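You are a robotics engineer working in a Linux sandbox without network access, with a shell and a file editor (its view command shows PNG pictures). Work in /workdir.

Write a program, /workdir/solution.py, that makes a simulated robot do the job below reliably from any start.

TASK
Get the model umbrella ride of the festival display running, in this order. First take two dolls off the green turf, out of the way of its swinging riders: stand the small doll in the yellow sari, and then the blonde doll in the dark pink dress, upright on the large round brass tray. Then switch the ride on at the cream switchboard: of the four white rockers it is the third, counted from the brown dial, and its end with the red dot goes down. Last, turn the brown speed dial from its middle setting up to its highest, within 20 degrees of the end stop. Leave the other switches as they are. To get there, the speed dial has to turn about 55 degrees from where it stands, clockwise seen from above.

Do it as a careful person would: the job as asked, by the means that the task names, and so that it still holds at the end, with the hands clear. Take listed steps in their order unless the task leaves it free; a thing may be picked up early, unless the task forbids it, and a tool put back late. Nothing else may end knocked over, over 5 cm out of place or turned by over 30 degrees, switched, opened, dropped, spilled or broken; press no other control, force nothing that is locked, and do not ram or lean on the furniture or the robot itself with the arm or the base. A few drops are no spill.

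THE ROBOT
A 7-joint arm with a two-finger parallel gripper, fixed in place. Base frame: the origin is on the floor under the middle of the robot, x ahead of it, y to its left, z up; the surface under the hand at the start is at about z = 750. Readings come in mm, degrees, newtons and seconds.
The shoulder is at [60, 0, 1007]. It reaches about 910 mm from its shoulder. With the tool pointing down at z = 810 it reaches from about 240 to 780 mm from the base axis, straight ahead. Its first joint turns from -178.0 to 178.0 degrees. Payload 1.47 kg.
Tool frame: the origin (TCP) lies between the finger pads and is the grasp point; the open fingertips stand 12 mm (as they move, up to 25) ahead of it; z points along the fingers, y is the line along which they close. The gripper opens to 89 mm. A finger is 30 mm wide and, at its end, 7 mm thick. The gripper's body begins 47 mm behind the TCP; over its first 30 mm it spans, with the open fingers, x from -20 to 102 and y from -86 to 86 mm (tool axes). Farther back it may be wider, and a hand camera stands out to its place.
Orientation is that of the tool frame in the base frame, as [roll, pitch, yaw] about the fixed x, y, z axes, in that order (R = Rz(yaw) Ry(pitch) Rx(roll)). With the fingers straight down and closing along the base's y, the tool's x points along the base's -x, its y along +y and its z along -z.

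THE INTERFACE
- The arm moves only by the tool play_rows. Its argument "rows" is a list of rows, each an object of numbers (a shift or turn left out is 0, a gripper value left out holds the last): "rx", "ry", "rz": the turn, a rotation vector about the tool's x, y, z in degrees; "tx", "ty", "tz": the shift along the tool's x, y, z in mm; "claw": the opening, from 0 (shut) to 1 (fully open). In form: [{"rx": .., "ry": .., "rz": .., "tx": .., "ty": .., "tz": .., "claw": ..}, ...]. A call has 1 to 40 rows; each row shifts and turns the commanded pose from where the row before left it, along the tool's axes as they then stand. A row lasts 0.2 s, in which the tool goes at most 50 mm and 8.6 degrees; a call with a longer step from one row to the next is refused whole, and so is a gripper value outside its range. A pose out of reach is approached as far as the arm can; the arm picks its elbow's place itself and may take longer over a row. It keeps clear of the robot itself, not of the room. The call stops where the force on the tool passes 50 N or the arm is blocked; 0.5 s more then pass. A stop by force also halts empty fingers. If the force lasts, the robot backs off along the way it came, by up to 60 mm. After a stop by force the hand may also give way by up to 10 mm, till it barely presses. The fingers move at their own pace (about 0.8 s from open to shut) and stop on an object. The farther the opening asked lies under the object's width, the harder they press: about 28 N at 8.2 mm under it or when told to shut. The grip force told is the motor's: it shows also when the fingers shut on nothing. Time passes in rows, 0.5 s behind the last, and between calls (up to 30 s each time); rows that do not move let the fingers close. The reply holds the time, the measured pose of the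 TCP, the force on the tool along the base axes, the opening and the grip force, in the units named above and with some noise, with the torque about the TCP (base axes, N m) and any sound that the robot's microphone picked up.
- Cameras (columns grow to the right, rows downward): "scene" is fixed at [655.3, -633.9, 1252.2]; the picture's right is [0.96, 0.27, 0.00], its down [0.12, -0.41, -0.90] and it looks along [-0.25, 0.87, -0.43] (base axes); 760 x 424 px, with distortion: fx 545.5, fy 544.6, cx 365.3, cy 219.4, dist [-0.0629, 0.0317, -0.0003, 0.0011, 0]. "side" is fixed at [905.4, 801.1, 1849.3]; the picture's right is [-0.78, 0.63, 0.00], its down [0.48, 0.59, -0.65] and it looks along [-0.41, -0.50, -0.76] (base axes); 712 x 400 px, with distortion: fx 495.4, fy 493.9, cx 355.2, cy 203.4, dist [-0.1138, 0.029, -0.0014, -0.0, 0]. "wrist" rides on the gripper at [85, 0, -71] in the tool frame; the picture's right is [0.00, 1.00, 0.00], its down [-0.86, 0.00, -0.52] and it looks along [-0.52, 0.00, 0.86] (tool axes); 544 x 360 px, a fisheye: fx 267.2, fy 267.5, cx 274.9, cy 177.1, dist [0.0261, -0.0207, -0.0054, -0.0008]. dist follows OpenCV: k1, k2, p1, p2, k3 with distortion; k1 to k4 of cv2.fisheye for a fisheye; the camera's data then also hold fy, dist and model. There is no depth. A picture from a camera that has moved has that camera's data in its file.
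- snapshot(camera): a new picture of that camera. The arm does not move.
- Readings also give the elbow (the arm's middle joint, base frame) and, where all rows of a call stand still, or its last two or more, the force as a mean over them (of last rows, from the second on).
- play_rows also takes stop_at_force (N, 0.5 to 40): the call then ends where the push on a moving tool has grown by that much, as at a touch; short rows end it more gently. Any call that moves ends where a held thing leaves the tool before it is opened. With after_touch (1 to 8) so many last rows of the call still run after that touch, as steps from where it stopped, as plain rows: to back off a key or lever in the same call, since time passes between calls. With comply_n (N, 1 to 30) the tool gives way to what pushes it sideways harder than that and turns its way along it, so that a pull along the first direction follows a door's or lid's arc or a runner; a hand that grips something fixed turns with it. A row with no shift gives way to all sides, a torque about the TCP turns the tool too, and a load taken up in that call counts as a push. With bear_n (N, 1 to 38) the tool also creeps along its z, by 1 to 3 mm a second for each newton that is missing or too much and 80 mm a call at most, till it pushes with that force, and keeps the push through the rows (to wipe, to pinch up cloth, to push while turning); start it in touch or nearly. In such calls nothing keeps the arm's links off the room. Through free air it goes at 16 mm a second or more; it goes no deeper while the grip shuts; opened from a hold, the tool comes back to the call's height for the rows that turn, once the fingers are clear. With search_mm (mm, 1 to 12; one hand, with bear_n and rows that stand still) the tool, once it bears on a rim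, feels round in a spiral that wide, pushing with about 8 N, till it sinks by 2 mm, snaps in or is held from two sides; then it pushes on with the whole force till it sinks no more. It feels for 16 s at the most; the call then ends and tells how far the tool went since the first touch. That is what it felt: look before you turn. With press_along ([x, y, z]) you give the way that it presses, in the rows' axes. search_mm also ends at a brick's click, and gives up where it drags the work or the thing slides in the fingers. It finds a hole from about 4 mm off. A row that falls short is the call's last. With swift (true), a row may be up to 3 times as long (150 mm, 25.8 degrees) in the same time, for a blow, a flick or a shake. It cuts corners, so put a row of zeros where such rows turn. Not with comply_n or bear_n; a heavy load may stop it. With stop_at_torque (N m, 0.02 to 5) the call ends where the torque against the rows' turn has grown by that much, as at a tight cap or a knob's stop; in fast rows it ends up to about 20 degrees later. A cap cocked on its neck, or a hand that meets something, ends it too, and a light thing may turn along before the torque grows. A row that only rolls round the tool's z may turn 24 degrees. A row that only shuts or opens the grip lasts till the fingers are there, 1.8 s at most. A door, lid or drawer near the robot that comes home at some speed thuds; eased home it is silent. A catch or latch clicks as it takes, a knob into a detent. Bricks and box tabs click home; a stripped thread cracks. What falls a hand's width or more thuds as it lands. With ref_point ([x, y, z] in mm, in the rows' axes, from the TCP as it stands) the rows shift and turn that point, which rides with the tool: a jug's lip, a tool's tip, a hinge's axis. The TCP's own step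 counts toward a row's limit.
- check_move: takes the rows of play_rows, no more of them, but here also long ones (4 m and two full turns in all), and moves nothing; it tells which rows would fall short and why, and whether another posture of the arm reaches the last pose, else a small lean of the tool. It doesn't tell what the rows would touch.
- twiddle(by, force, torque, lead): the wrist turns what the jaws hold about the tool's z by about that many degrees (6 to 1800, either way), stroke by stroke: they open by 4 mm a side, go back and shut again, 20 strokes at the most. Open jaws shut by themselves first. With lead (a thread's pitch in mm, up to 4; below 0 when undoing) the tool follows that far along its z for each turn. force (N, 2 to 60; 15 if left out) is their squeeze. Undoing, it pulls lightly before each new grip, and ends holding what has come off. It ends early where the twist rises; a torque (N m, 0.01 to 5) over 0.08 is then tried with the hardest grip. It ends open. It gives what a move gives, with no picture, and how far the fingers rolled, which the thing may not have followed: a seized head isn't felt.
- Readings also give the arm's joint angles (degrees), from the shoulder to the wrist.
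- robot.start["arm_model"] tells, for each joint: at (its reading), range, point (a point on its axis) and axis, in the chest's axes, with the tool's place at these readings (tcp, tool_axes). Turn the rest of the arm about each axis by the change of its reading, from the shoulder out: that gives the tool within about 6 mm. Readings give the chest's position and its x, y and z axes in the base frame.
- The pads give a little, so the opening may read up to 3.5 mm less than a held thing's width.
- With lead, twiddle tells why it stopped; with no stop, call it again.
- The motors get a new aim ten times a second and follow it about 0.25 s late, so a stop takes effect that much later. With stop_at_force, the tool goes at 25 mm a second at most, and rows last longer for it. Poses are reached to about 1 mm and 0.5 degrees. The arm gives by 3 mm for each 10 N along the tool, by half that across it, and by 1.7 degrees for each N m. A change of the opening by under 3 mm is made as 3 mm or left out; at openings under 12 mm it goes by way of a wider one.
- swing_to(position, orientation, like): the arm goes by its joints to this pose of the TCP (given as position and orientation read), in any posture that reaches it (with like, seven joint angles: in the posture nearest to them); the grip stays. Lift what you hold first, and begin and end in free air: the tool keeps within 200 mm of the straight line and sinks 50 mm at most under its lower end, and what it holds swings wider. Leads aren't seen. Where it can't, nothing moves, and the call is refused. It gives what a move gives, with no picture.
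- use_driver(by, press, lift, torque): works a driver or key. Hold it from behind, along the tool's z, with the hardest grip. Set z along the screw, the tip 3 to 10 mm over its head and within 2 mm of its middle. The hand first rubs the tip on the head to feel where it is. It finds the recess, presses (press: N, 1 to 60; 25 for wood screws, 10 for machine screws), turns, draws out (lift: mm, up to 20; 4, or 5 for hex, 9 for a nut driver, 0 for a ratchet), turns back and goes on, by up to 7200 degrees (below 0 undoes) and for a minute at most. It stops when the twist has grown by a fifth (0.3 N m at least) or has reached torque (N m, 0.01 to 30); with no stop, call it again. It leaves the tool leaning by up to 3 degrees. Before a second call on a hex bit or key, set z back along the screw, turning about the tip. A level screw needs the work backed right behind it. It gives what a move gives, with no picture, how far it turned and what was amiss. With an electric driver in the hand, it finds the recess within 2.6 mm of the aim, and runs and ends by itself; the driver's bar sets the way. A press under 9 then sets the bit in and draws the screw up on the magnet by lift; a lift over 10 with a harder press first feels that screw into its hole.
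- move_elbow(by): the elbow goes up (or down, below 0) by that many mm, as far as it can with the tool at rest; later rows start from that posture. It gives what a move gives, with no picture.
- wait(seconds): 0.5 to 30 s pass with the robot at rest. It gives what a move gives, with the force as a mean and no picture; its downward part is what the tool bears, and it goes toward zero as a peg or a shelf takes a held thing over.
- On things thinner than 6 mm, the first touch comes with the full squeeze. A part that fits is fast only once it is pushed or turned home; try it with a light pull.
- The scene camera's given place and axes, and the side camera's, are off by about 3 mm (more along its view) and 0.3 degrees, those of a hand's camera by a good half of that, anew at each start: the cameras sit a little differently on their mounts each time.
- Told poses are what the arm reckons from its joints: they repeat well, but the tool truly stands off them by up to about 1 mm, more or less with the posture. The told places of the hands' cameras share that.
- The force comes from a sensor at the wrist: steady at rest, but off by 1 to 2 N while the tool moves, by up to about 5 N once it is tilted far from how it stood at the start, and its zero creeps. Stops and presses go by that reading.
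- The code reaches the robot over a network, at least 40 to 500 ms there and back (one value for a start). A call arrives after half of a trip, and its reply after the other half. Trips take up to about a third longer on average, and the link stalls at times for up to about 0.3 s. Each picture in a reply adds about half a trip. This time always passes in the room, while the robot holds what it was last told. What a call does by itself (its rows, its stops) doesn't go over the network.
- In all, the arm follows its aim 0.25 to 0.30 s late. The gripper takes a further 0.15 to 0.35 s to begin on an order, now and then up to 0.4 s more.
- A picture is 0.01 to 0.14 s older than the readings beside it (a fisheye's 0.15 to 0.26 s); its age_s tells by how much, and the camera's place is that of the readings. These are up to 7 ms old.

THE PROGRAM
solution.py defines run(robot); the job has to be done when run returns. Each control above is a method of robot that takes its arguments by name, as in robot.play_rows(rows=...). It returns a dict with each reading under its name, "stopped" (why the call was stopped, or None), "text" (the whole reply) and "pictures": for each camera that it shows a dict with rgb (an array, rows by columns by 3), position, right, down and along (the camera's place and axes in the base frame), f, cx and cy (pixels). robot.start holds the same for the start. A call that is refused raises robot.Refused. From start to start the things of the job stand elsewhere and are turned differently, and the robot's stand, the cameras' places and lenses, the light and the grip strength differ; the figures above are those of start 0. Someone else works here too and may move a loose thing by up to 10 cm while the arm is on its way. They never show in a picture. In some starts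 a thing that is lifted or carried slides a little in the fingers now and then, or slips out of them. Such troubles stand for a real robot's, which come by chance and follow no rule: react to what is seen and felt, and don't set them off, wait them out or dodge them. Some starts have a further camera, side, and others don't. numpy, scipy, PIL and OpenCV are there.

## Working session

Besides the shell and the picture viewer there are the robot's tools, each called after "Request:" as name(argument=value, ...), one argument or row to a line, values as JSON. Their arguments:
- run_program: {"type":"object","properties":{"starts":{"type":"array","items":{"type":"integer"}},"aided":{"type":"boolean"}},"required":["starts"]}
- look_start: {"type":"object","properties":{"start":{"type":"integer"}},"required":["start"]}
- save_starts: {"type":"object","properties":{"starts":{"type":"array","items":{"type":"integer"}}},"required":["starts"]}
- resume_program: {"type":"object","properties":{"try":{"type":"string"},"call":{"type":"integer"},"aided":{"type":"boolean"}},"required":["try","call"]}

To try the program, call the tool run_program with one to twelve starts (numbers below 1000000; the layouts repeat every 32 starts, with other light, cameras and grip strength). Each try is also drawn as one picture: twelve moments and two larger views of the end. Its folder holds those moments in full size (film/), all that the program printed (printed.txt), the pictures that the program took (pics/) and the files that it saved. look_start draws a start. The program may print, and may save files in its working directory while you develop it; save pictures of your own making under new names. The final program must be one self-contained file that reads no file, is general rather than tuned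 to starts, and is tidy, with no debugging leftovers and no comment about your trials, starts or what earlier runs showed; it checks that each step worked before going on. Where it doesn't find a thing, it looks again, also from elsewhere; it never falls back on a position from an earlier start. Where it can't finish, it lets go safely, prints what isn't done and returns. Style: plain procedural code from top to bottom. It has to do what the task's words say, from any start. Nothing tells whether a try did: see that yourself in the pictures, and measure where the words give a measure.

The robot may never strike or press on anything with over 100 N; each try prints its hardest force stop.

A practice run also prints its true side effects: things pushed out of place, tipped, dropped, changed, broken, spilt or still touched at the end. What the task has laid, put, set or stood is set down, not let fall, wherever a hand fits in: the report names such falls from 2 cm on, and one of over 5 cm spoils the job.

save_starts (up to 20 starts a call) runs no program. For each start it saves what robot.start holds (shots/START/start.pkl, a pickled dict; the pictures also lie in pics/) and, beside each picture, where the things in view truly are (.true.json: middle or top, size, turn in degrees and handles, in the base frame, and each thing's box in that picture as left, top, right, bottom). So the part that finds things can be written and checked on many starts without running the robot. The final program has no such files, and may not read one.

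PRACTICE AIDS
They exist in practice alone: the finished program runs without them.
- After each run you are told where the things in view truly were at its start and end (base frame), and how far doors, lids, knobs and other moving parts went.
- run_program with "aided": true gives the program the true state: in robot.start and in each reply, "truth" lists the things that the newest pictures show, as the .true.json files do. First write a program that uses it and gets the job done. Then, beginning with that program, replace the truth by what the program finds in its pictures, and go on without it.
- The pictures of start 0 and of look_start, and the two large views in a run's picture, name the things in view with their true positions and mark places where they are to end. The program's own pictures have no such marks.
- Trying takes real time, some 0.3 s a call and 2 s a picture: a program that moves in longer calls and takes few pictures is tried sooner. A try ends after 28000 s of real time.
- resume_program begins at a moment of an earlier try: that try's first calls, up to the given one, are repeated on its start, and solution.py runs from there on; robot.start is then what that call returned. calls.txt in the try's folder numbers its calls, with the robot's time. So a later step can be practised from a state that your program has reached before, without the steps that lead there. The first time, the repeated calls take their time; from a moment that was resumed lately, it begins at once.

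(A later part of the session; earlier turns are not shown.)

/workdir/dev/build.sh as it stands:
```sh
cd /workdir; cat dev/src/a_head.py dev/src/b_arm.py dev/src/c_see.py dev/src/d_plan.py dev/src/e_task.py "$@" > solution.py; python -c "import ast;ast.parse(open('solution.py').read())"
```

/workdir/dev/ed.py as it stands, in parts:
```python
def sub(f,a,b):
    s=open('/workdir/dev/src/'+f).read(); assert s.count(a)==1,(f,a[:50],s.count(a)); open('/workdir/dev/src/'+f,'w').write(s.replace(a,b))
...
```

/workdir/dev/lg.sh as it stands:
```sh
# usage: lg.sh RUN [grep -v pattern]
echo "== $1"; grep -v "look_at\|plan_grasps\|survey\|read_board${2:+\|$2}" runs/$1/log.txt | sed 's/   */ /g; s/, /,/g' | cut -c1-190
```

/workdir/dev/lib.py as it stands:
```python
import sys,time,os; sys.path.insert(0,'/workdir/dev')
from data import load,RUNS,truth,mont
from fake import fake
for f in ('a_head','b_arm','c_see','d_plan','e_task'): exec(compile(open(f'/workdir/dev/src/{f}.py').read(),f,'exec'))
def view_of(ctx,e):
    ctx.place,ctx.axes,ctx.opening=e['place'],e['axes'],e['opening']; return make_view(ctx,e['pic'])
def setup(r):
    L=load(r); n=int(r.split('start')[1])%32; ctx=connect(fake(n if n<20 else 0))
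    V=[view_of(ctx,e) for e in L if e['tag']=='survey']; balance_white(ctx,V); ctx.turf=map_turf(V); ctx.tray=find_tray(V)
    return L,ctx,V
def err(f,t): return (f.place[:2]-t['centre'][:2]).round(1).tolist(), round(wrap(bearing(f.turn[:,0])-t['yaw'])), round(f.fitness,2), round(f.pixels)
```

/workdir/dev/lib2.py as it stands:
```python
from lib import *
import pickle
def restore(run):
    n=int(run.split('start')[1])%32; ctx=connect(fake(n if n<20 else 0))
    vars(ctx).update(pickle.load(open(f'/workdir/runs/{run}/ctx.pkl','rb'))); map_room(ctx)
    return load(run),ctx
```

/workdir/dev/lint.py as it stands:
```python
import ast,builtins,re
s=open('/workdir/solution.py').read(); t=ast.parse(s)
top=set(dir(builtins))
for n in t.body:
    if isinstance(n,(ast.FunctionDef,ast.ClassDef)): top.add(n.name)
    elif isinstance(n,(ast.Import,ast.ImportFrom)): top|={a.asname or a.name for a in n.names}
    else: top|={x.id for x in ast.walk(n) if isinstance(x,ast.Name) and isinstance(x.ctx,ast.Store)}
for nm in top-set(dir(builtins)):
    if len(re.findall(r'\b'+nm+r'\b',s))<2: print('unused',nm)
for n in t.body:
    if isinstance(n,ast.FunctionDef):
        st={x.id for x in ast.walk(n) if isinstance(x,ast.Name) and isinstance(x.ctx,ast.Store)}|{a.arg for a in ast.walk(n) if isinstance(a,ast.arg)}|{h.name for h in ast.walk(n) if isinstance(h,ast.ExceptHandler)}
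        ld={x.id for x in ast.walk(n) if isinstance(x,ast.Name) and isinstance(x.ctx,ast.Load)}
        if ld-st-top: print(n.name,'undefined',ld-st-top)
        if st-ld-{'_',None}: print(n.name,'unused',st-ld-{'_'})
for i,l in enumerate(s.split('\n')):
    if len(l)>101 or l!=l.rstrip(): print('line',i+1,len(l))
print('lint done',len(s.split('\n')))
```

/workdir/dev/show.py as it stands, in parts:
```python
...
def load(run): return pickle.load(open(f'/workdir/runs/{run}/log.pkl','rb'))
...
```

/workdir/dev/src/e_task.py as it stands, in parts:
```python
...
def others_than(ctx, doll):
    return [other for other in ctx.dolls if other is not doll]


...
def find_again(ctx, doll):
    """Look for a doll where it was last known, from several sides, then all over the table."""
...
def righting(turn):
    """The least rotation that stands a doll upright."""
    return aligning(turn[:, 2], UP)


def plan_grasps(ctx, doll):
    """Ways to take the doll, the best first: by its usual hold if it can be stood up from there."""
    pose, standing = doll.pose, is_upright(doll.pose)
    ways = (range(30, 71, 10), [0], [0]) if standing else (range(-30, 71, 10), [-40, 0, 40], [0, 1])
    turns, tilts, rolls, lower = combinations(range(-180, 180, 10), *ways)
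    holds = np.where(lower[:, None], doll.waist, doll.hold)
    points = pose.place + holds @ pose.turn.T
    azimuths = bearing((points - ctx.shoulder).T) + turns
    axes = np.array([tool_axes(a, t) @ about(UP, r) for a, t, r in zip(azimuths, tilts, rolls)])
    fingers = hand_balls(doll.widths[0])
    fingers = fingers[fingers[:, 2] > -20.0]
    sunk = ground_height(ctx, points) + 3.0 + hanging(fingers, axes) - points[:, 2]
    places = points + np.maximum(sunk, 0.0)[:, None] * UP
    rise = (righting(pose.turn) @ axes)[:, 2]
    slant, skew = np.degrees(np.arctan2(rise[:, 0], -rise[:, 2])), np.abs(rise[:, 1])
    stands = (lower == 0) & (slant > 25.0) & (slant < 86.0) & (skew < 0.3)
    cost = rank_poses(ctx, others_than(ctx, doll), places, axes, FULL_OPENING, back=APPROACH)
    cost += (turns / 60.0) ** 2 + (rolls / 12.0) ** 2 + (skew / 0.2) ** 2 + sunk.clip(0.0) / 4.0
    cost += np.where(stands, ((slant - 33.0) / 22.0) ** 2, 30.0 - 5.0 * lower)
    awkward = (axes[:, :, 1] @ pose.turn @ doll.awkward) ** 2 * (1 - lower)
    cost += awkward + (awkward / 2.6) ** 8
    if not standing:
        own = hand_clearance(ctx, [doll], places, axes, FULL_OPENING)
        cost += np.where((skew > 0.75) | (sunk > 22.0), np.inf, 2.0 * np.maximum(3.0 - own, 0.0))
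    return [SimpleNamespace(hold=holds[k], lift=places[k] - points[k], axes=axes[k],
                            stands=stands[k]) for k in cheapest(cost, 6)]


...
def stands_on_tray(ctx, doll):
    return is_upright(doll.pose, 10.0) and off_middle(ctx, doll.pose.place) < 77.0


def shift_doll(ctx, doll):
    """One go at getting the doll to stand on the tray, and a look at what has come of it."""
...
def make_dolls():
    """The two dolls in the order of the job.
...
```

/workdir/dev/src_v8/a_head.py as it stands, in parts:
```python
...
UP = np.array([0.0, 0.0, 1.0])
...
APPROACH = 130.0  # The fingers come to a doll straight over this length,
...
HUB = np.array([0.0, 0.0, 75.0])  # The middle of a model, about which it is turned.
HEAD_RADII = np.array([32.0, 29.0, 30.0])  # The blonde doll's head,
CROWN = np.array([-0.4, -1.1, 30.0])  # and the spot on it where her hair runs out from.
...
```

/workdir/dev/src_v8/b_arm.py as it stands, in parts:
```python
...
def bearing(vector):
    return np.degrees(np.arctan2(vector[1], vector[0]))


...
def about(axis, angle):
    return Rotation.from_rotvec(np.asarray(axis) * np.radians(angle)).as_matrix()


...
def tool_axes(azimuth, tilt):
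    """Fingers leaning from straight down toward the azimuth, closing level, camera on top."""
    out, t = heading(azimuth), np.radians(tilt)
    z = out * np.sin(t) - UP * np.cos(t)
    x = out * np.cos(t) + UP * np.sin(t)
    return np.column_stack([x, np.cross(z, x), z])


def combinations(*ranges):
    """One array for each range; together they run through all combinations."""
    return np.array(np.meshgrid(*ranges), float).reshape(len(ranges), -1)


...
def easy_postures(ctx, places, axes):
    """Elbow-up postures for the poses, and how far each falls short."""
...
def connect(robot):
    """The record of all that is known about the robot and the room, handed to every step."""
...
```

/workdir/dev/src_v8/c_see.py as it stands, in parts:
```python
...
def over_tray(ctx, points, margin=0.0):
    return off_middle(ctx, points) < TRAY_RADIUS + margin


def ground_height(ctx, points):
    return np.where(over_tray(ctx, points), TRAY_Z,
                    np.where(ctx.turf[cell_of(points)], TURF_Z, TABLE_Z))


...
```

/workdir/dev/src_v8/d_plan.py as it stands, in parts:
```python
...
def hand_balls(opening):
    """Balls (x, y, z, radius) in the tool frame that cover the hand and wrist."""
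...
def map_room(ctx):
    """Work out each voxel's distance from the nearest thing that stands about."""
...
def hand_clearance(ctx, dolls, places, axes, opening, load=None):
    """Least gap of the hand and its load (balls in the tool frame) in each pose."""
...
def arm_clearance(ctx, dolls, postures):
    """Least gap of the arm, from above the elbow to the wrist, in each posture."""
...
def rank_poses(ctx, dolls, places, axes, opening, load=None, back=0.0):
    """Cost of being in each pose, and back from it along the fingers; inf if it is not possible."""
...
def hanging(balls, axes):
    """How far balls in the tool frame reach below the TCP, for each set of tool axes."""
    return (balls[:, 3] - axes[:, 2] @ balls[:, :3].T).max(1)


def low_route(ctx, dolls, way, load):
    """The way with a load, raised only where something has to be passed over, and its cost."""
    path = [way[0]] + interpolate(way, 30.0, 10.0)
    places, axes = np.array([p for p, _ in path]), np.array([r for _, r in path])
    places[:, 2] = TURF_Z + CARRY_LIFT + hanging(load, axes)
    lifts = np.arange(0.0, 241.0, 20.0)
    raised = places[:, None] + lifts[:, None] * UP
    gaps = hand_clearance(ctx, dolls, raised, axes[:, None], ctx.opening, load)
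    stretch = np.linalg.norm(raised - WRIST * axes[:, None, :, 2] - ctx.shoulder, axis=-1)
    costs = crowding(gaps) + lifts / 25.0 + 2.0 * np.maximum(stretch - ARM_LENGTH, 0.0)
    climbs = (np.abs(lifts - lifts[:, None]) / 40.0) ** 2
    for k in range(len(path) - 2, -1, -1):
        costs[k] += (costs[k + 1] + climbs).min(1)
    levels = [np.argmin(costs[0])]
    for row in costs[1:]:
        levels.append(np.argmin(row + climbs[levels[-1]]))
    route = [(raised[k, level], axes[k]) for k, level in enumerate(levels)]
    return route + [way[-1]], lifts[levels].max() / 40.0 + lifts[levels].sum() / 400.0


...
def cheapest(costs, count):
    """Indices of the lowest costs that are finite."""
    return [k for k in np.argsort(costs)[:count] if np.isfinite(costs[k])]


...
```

View /workdir/dev/t.png

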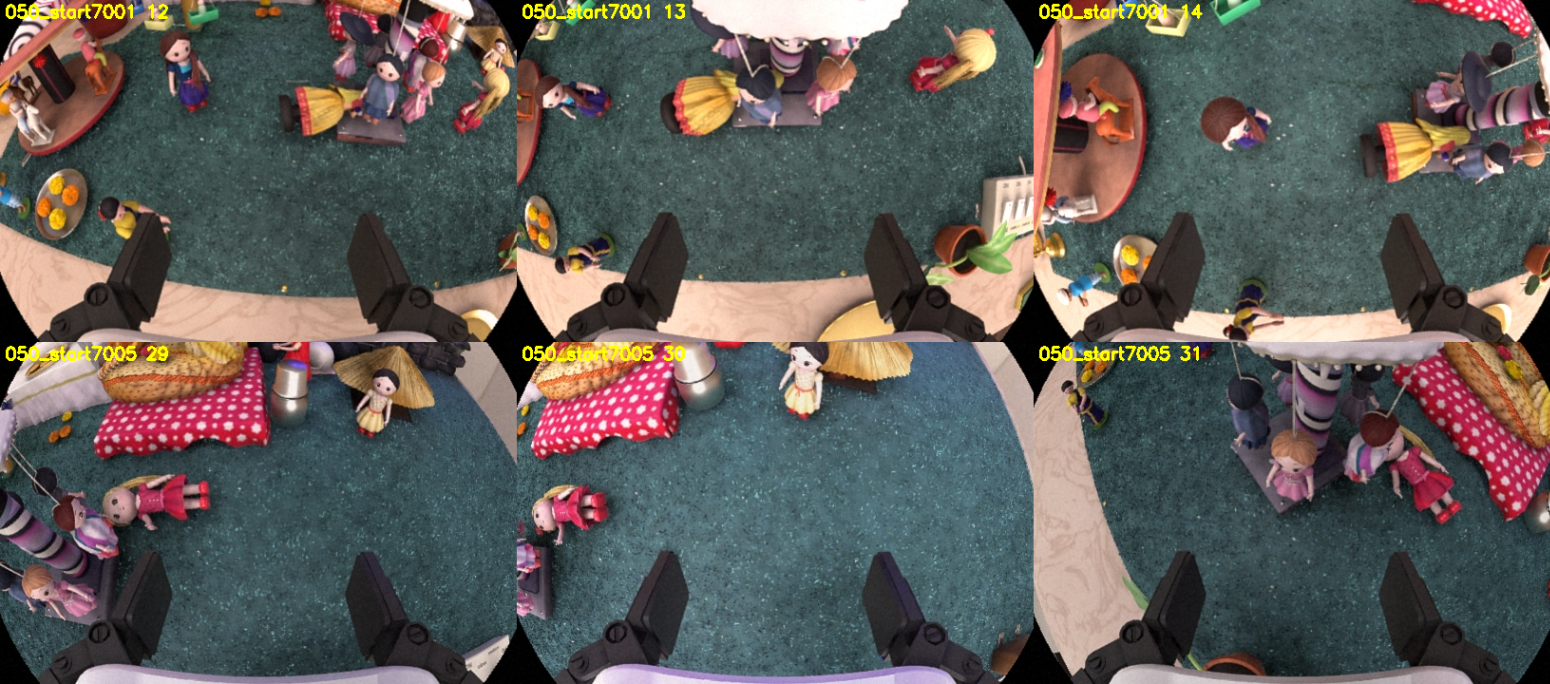

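```bash
cd /workdir/dev; cat > t40.py <<'E'
from lib2 import *
import sys
def get(run):
    L,ctx=restore(run); M=pickle.load(open(f'/workdir/runs/{run}/moves.pkl','rb')); ctx.robot.start.update(M['start']); map_room(ctx); return L,ctx
for run,k in (('050_start7001',0),('050_start7005',1)):
    L,ctx=get(run); doll=ctx.dolls[k]; pose=doll.pose
    print(run,pose.place.round(),pose.turn[:,2].round(2),ctx.ride.round())
    for hz in (88,52,45,30,14):
        turns,tilts,rolls=combinations(range(-180,180,10),range(-30,71,10),[-40,-20,0,20,40])
        point=pose.place+pose.turn@np.array([0,0,hz]); points=np.tile(point,(len(turns),1))
        az=bearing(point-ctx.shoulder)+turns
        axes=np.array([tool_axes(a,t)@about(UP,r) for a,t,r in zip(az,tilts,rolls)])
        fingers=hand_balls(doll.widths[0]); fingers=fingers[fingers[:,2]>-20]
        sunk=ground_height(ctx,points)+3+hanging(fingers,axes)-points[:,2]
        places=points+np.maximum(sunk,0)[:,None]*UP
        rise=(righting(pose.turn)@axes)[:,2]; skew=np.abs(rise[:,1])
        ok=(skew<=.75)&(sunk<=22)
        hc=hand_clearance(ctx,others_than(ctx,doll),places,axes,89.)
        P,short=easy_postures(ctx,places,axes); ac=arm_clearance(ctx,others_than(ctx,doll),P)
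        c=rank_poses(ctx,others_than(ctx,doll),places,axes,89.,back=APPROACH)
        print(hz,point.round(),'ok',ok.sum(),'hand',(ok&(hc>0)).sum(),'reach',(ok&(short<1)).sum(),'both',(ok&(hc>0)&(short<1)).sum(),'arm',(ok&(hc>0)&(short<1)&(ac>0)).sum(),'fin',(ok&np.isfinite(c)).sum(), 'besthand',hc[ok&(short<1)].max(initial=-99).round())
        for j in cheapest(np.where(ok,c+(skew/.2)**2,np.inf),3): print('   ',turns[j],tilts[j],rolls[j],c[j].round(1),skew[j].round(2),sunk[j].round(),hc[j].round(),ac[j].round())
E
python t40.py
```

```text
050_start7001 [753. 287. 792.] [ 0.15 -0.97  0.16] [807. 120. 756.]
88 [766. 201. 807.] ok 1168 hand 0 reach 431 both 0 arm 0 fin 0 besthand -11.0
52 [761. 236. 801.] ok 1141 hand 59 reach 375 both 19 arm 19 fin 16 besthand 13.0
    120.0 -30.0 40.0 7.6 0.01 -10.0 13.0 62.0
    -70.0 50.0 40.0 9.7 0.06 -11.0 10.0 83.0
    110.0 -30.0 20.0 10.5 0.18 -12.0 9.0 67.0
45 [759. 243. 799.] ok 1141 hand 92 reach 364 both 31 arm 31 fin 25 besthand 19.0
    120.0 -30.0 40.0 5.2 0.02 -9.0 19.0 66.0
    130.0 -30.0 40.0 7.4 0.18 -9.0 14.0 61.0
    110.0 -30.0 20.0 7.9 0.19 -10.0 15.0 72.0
30 [757. 258. 797.] ok 1168 hand 176 reach 365 both 47 arm 47 fin 44 besthand 29.0
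    120.0 -30.0 40.0 3.2 0.04 -7.0 26.0 77.0
    130.0 -30.0 40.0 3.4 0.2 -7.0 25.0 70.0
    110.0 -30.0 40.0 4.6 0.13 -7.0 26.0 83.0
14 [755. 273. 794.] ok 1169 hand 288 reach 356 both 64 arm 64 fin 57 besthand 39.0
    120.0 -20.0 40.0 4.0 0.04 -5.0 27.0 61.0
    110.0 -30.0 20.0 3.0 0.23 -5.0 39.0 95.0
    120.0 -30.0 20.0 1.4 0.38 -5.0 35.0 88.0
050_start7005 [927.  24. 780.] [-0.05  0.99  0.11] [809. 222. 756.]
88 [922. 111. 790.] ok 1157 hand 185 reach 25 both 0 arm 0 fin 0 besthand -11.0
52 [924.  75. 786.] ok 1158 hand 415 reach 22 both 1 arm 0 fin 0 besthand 5.0
45 [924.  68. 785.] ok 1160 hand 480 reach 23 both 1 arm 0 fin 0 besthand 5.0
30 [925.  53. 783.] ok 1121 hand 525 reach 23 both 1 arm 0 fin 0 besthand 5.0
14 [926.  37. 782.] ok 1128 hand 560 reach 23 both 1 arm 0 fin 0 besthand 5.0
```

```bash
cd /workdir/dev; cp -r src src_v9; python - <<'E'
from ed import *
sub('e_task.py','''    ways = (range(30, 71, 10), [0], [0]) if standing else (range(-30, 71, 10), [-40, 0, 40], [0, 1])
    turns, tilts, rolls, lower = combinations(range(-180, 180, 10), *ways)
    holds = np.where(lower[:, None], doll.waist, doll.hold)
''','''    ways = (range(30, 71, 10), [0], [0]) if standing \\
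        else (range(-30, 71, 10), [-40, 0, 40], [0, 1, 2])
    turns, tilts, rolls, lower = combinations(range(-180, 180, 10), *ways)
    lower = lower.astype(int)
    holds = np.array([doll.hold, doll.waist, FEET])[lower]
''')
sub('e_task.py','''30.0 - 5.0 * lower)''','''np.choose(lower, [30.0, 25.0, 45.0]))''')
sub('e_task.py','''** 2 * (1 - lower)''','''** 2 * (lower == 0)''')
sub('a_head.py','''HEAD_RADII =''','''FEET = np.array([0.0, 0.0, 16.0])  # Where a fallen doll is taken if nothing else of her is free.
HEAD_RADII =''')
sub('d_plan.py','''    """The way with a load, raised only where something has to be passed over, and its cost."""
''','''    """The way with a load, raised only where something has to be passed over, and its cost.

    A doll that is carried lying may sag, so she had better not cross the tray's rim.
    """
''')
sub('d_plan.py','''    return route + [way[-1]], lifts[levels].max() / 40.0 + lifts[levels].sum() / 400.0
''','''    cost = lifts[levels].max() / 40.0 + lifts[levels].sum() / 400.0
    if not ctx.held.stands:
        centres = places[:, None] + load[:, :3] @ np.swapaxes(axes, -1, -2)
        cost += 2.0 * over_tray(ctx, centres, 35.0).any(1).sum()
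    return route + [way[-1]], cost
''')
E
cat > mkres.py <<'E'
# usage: mkres.py RUN DOLL  -> dev/blob.py for res.py (goes on with the job from a resumed moment)
import pickle,base64,zlib,sys
run=sys.argv[1]
C=pickle.load(open(f'/workdir/runs/{run}/ctx.pkl','rb')); M=pickle.load(open(f'/workdir/runs/{run}/moves.pkl','rb'))
C={k:C[k] for k in ('gains','turf','tray','dial','ride','row','solids','dolls')}
open('/workdir/dev/blob.py','w').write('\n_K=%d\n_BLOB=%r\n'%(int(sys.argv[2]),base64.b64encode(zlib.compress(pickle.dumps((C,M['start']))))))
E
cat > res.py <<'E'

import pickle as _p, base64 as _b, zlib as _z
def run(robot):
    C,S=_p.loads(_z.decompress(_b.b64decode(_BLOB)))
    robot.start={**robot.start,**S}
    ctx=connect(robot)
    for k in ('gains','turf','tray','dial','ride','row','solids'): setattr(ctx,k,C[k])
    ctx.dolls=make_dolls(); map_room(ctx); _S.ctx=ctx
    for d,e in zip(ctx.dolls,C['dolls']): d.pose=e.pose
    doll=ctx.dolls[_K]
    find_again(ctx,doll)
    for _ in range(5):
        shift_doll(ctx,doll)
        if stands_on_tray(ctx,doll): break
E
python mkres.py 050_start7001 0; cd ..; sh dev/build.sh; python dev/lint.py; sh dev/build.sh dev/blob.py dev/res.py dev/spy.py; awk '$2>120 && $2<137' runs/050_start7001/calls.txt | grep snap
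```

```text
lint done 1721
72 123.1 s snapshot
76 128.9 s snapshot
80 135.8 s snapshot
```

Request:
resume_program(
  try="050_start7001",
  call=72,
  aided=true,
)

```text
start 7001: the program ran to its end; ended at 311 s after 99 calls; force stops 0; side effects: none; picture: runs/051_start7001/film.png
truly, at the start (base frame, mm): yellow sari doll middle [704.0, 295.0, 841.0], turned 12.0 degrees; large brass tray middle [325.0, -32.0, 760.0], turned -96.0 degrees; blonde doll middle [810.0, -115.0, 842.0], turned 119.0 degrees; umbrella switch middle [574.0, -332.0, 802.0], turned to -0.0 degrees (shut 0.0, open 24.0); speed dial middle [575.0, -493.0, 813.0], turned to 60.0 degrees (shut 0.0, open 120.0); sponge middle [300.0, -540.0, 766.0]
truly, at the end (base frame, mm): yellow sari doll middle [347.0, 6.0, 839.0], turned -65.0 degrees; large brass tray middle [325.0, -32.0, 760.0], turned -96.0 degrees; blonde doll middle [810.0, -115.0, 842.0], turned 119.0 degrees; umbrella switch middle [574.0, -332.0, 802.0], turned to -0.0 degrees (shut 0.0, open 24.0); speed dial middle [575.0, -493.0, 813.0], turned to 60.0 degrees (shut 0.0, open 120.0); small potted plant middle [537.0, -114.0, 825.0], turned -90.0 degrees; swing switch middle [574.0, -285.0, 802.0], turned to -0.0 degrees (shut 0.0, open 24.0); carousel switch middle [574.0, -379.0, 802.0], turned to -0.0 degrees (shut 0.0, open 24.0); lights switch middle [575.0, -426.0, 802.0], turned to 24.0 degrees (shut 0.0, open 24.0); sponge middle [300.0, -540.0, 766.0]
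truly, parts that move: umbrella switch turns from 0 (shut) to 24 (open) degrees: -0 at the start, -0 to -0 on the way, -0 at the end; speed dial turns from 0 (shut) to 120 (open) degrees: 60 at the start, 60 to 60 on the way, 60 at the end; swing switch turns from 0 (shut) to 24 (open) degrees: -0 at the start, -0 to -0 on the way, -0 at the end; carousel switch turns from 0 (shut) to 24 (open) degrees: -0 at the start, -0 to -0 on the way, -0 at the end; lights switch turns from 0 (shut) to 24 (open) degrees: 24 at the start, 24 to 24 on the way, 24 at the end; umbrella ride canopy turns from 0 (shut) to 360 (open) degrees: -0 at the start, -0.1 to 0.1 on the way, -0.1 at the end; rose-frocked doll rider turns from -70 (shut) to 70 (open) degrees: -0 at the start, -1.6 to 1.5 on the way, -0.1 at the end; blue-frocked doll rider turns from -70 (shut) to 70 (open) degrees: -0 at the start, -12.3 to 1.7 on the way, -0.4 at the end
```

```bash
cd /workdir; sh dev/lg.sh 051_start7001 "ELBOW"
```

```text
== 051_start7001
 133.7 sighting -> pose([766,208,797] y12 t87 q1.69 tot14607) [ye 766,205,742 y7 t79]
 151.7 sighting -> pose([763,210,804] y11 t87 q1.71 tot29294) [ye 766,205,742 y7 t79]
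 156.0 sighting -> pose([764,210,804] y13 t87 q1.77 tot47712) [ye 766,205,742 y7 t79]
 164.2 approach -> grasp(z16 up0 az103 tilt-16 R) tcp[751,278,800] w88.9 g0.0 J[28,64,-2,49,-19,60,-66] [ye 766,205,742 y7 t79]
 171.8 ! call25 row 2: the held thing left the tool; the commanded heard=None z=799.6 F=[-0.4,0.0,2.0] w=69.3 [ye 770,204,742 y6 t79][bl 810,-115,756 y119 t0]
 184.7 close_on -> None tcp[750,279,804] w33.6 g23.2 J[27,64,-1,49,-19,60,-66] [ye 770,204,742 y8 t78]
 188.3 take -> True tcp[752,278,837] w33.2 g22.3 J[27,62,-1,48,-19,63,-68] [ye 771,203,775 y8 t80]
 191.2 draw_clear -> None tcp[745,308,837] w33.2 g23.2 J[30,67,-1,37,-19,69,-67] [ye 765,232,775 y8 t80]
 191.2 route n8 foot max 38 mean 38 refused 2
 196.6 carry -> True tcp[619,306,831] w33.2 g23.1 J[39,45,-6,76,-17,65,-29] [ye 599,231,769 y-22 t80]
 196.6 bring_nearer -> None tcp[619,306,831] w33.2 g23.1 J[39,45,-6,76,-17,65,-29] [ye 599,231,769 y-22 t80]
 202.2 ! call42 row 16: the force on the tool changed by as much as heard=None z=804.0 F=[0.4,0.2,-0.5] w=33.2 [ye 600,231,742 y-22 t80][bl 810,-115,756 y119 t0]
 210.4 set_down -> None tcp[610,331,879] w88.9 g0.0 J[41,44,-5,70,-17,73,-29] [ye 613,219,722 y-6 t97]
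 228.0 sighting -> pose([607,219,789] y-4 t101 q1.70 tot14369) [ye 613,219,722 y-6 t97]
 237.2 sighting -> pose([611,220,788] y-7 t102 q1.71 tot26817) [ye 613,219,722 y-6 t97]
 241.5 sighting -> pose([612,221,789] y-3 t102 q1.74 tot44163) [ye 613,219,722 y-6 t97]
 248.6 approach -> grasp(z132 up7 az268 tilt-30 S) tcp[607,175,786] w88.9 g0.0 J[24,34,-16,106,55,49,62] [ye 613,219,722 y-6 t97]
 261.8 close_on -> None tcp[608,174,789] w36.0 g23.6 J[24,33,-16,107,55,49,62] [ye 613,219,716 y-12 t101]
 265.5 take -> True tcp[607,175,824] w36.0 g22.8 J[25,29,-18,107,51,51,66] [ye 611,219,751 y-12 t101]
 267.0 draw_clear -> None tcp[607,175,824] w36.0 g22.5 J[25,29,-18,107,51,51,66] [ye 611,219,751 y-12 t101]
 267.0 route n16 foot max 38 mean 38 refused 0
 274.9 carry -> True tcp[331,-24,927] w36.0 g22.9 J[42,-3,-20,135,-30,94,143] [ye 329,-19,789 y-60 t21]
 292.9 set_down -> None tcp[363,32,937] w88.9 g0.2 J[44,5,-17,123,-25,98,143] [ye 347,6,754 y-65 t0]
 310.4 sighting -> pose([347,10,839] y-74 t0 q1.49 tot10344) [ye 347,6,754 y-65 t0]
```

```bash
cd /workdir; sh dev/build.sh; python dev/lint.py; cp solution.py dev/solution_052.py; cp -r dev/src dev/src_v10; grep -n -i "pickle\|open(\|truth\|debug\|trial\|start [0-9]" solution.py; sed -n '/^def plan_grasps/,/^def grasp_pose/p' solution.py
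```

```text
lint done 1721
def plan_grasps(ctx, doll):
    """Ways to take the doll, the best first: by its usual hold if it can be stood up from there."""
    pose, standing = doll.pose, is_upright(doll.pose)
    ways = (range(30, 71, 10), [0], [0]) if standing \
        else (range(-30, 71, 10), [-40, 0, 40], [0, 1, 2])
    turns, tilts, rolls, lower = combinations(range(-180, 180, 10), *ways)
    lower = lower.astype(int)
    holds = np.array([doll.hold, doll.waist, FEET])[lower]
    points = pose.place + holds @ pose.turn.T
    azimuths = bearing((points - ctx.shoulder).T) + turns
    axes = np.array([tool_axes(a, t) @ about(UP, r) for a, t, r in zip(azimuths, tilts, rolls)])
    fingers = hand_balls(doll.widths[0])
    fingers = fingers[fingers[:, 2] > -20.0]
    sunk = ground_height(ctx, points) + 3.0 + hanging(fingers, axes) - points[:, 2]
    places = points + np.maximum(sunk, 0.0)[:, None] * UP
    rise = (righting(pose.turn) @ axes)[:, 2]
    slant, skew = np.degrees(np.arctan2(rise[:, 0], -rise[:, 2])), np.abs(rise[:, 1])
    stands = (lower == 0) & (slant > 25.0) & (slant < 86.0) & (skew < 0.3)
    cost = rank_poses(ctx, others_than(ctx, doll), places, axes, FULL_OPENING, back=APPROACH)
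    cost += (turns / 60.0) ** 2 + (rolls / 12.0) ** 2 + (skew / 0.2) ** 2 + sunk.clip(0.0) / 4.0
    cost += np.where(stands, ((slant - 33.0) / 22.0) ** 2, np.choose(lower, [30.0, 25.0, 45.0]))
    awkward = (axes[:, :, 1] @ pose.turn @ doll.awkward) ** 2 * (lower == 0)
    cost += awkward + (awkward / 2.6) ** 8
    if not standing:
        own = hand_clearance(ctx, [doll], places, axes, FULL_OPENING)
        cost += np.where((skew > 0.75) | (sunk > 22.0), np.inf, 2.0 * np.maximum(3.0 - own, 0.0))
    return [SimpleNamespace(hold=holds[k], lift=places[k] - points[k], axes=axes[k],
                            stands=stands[k]) for k in cheapest(cost, 6)]


def grasp_pose(doll, grasp, back):
```

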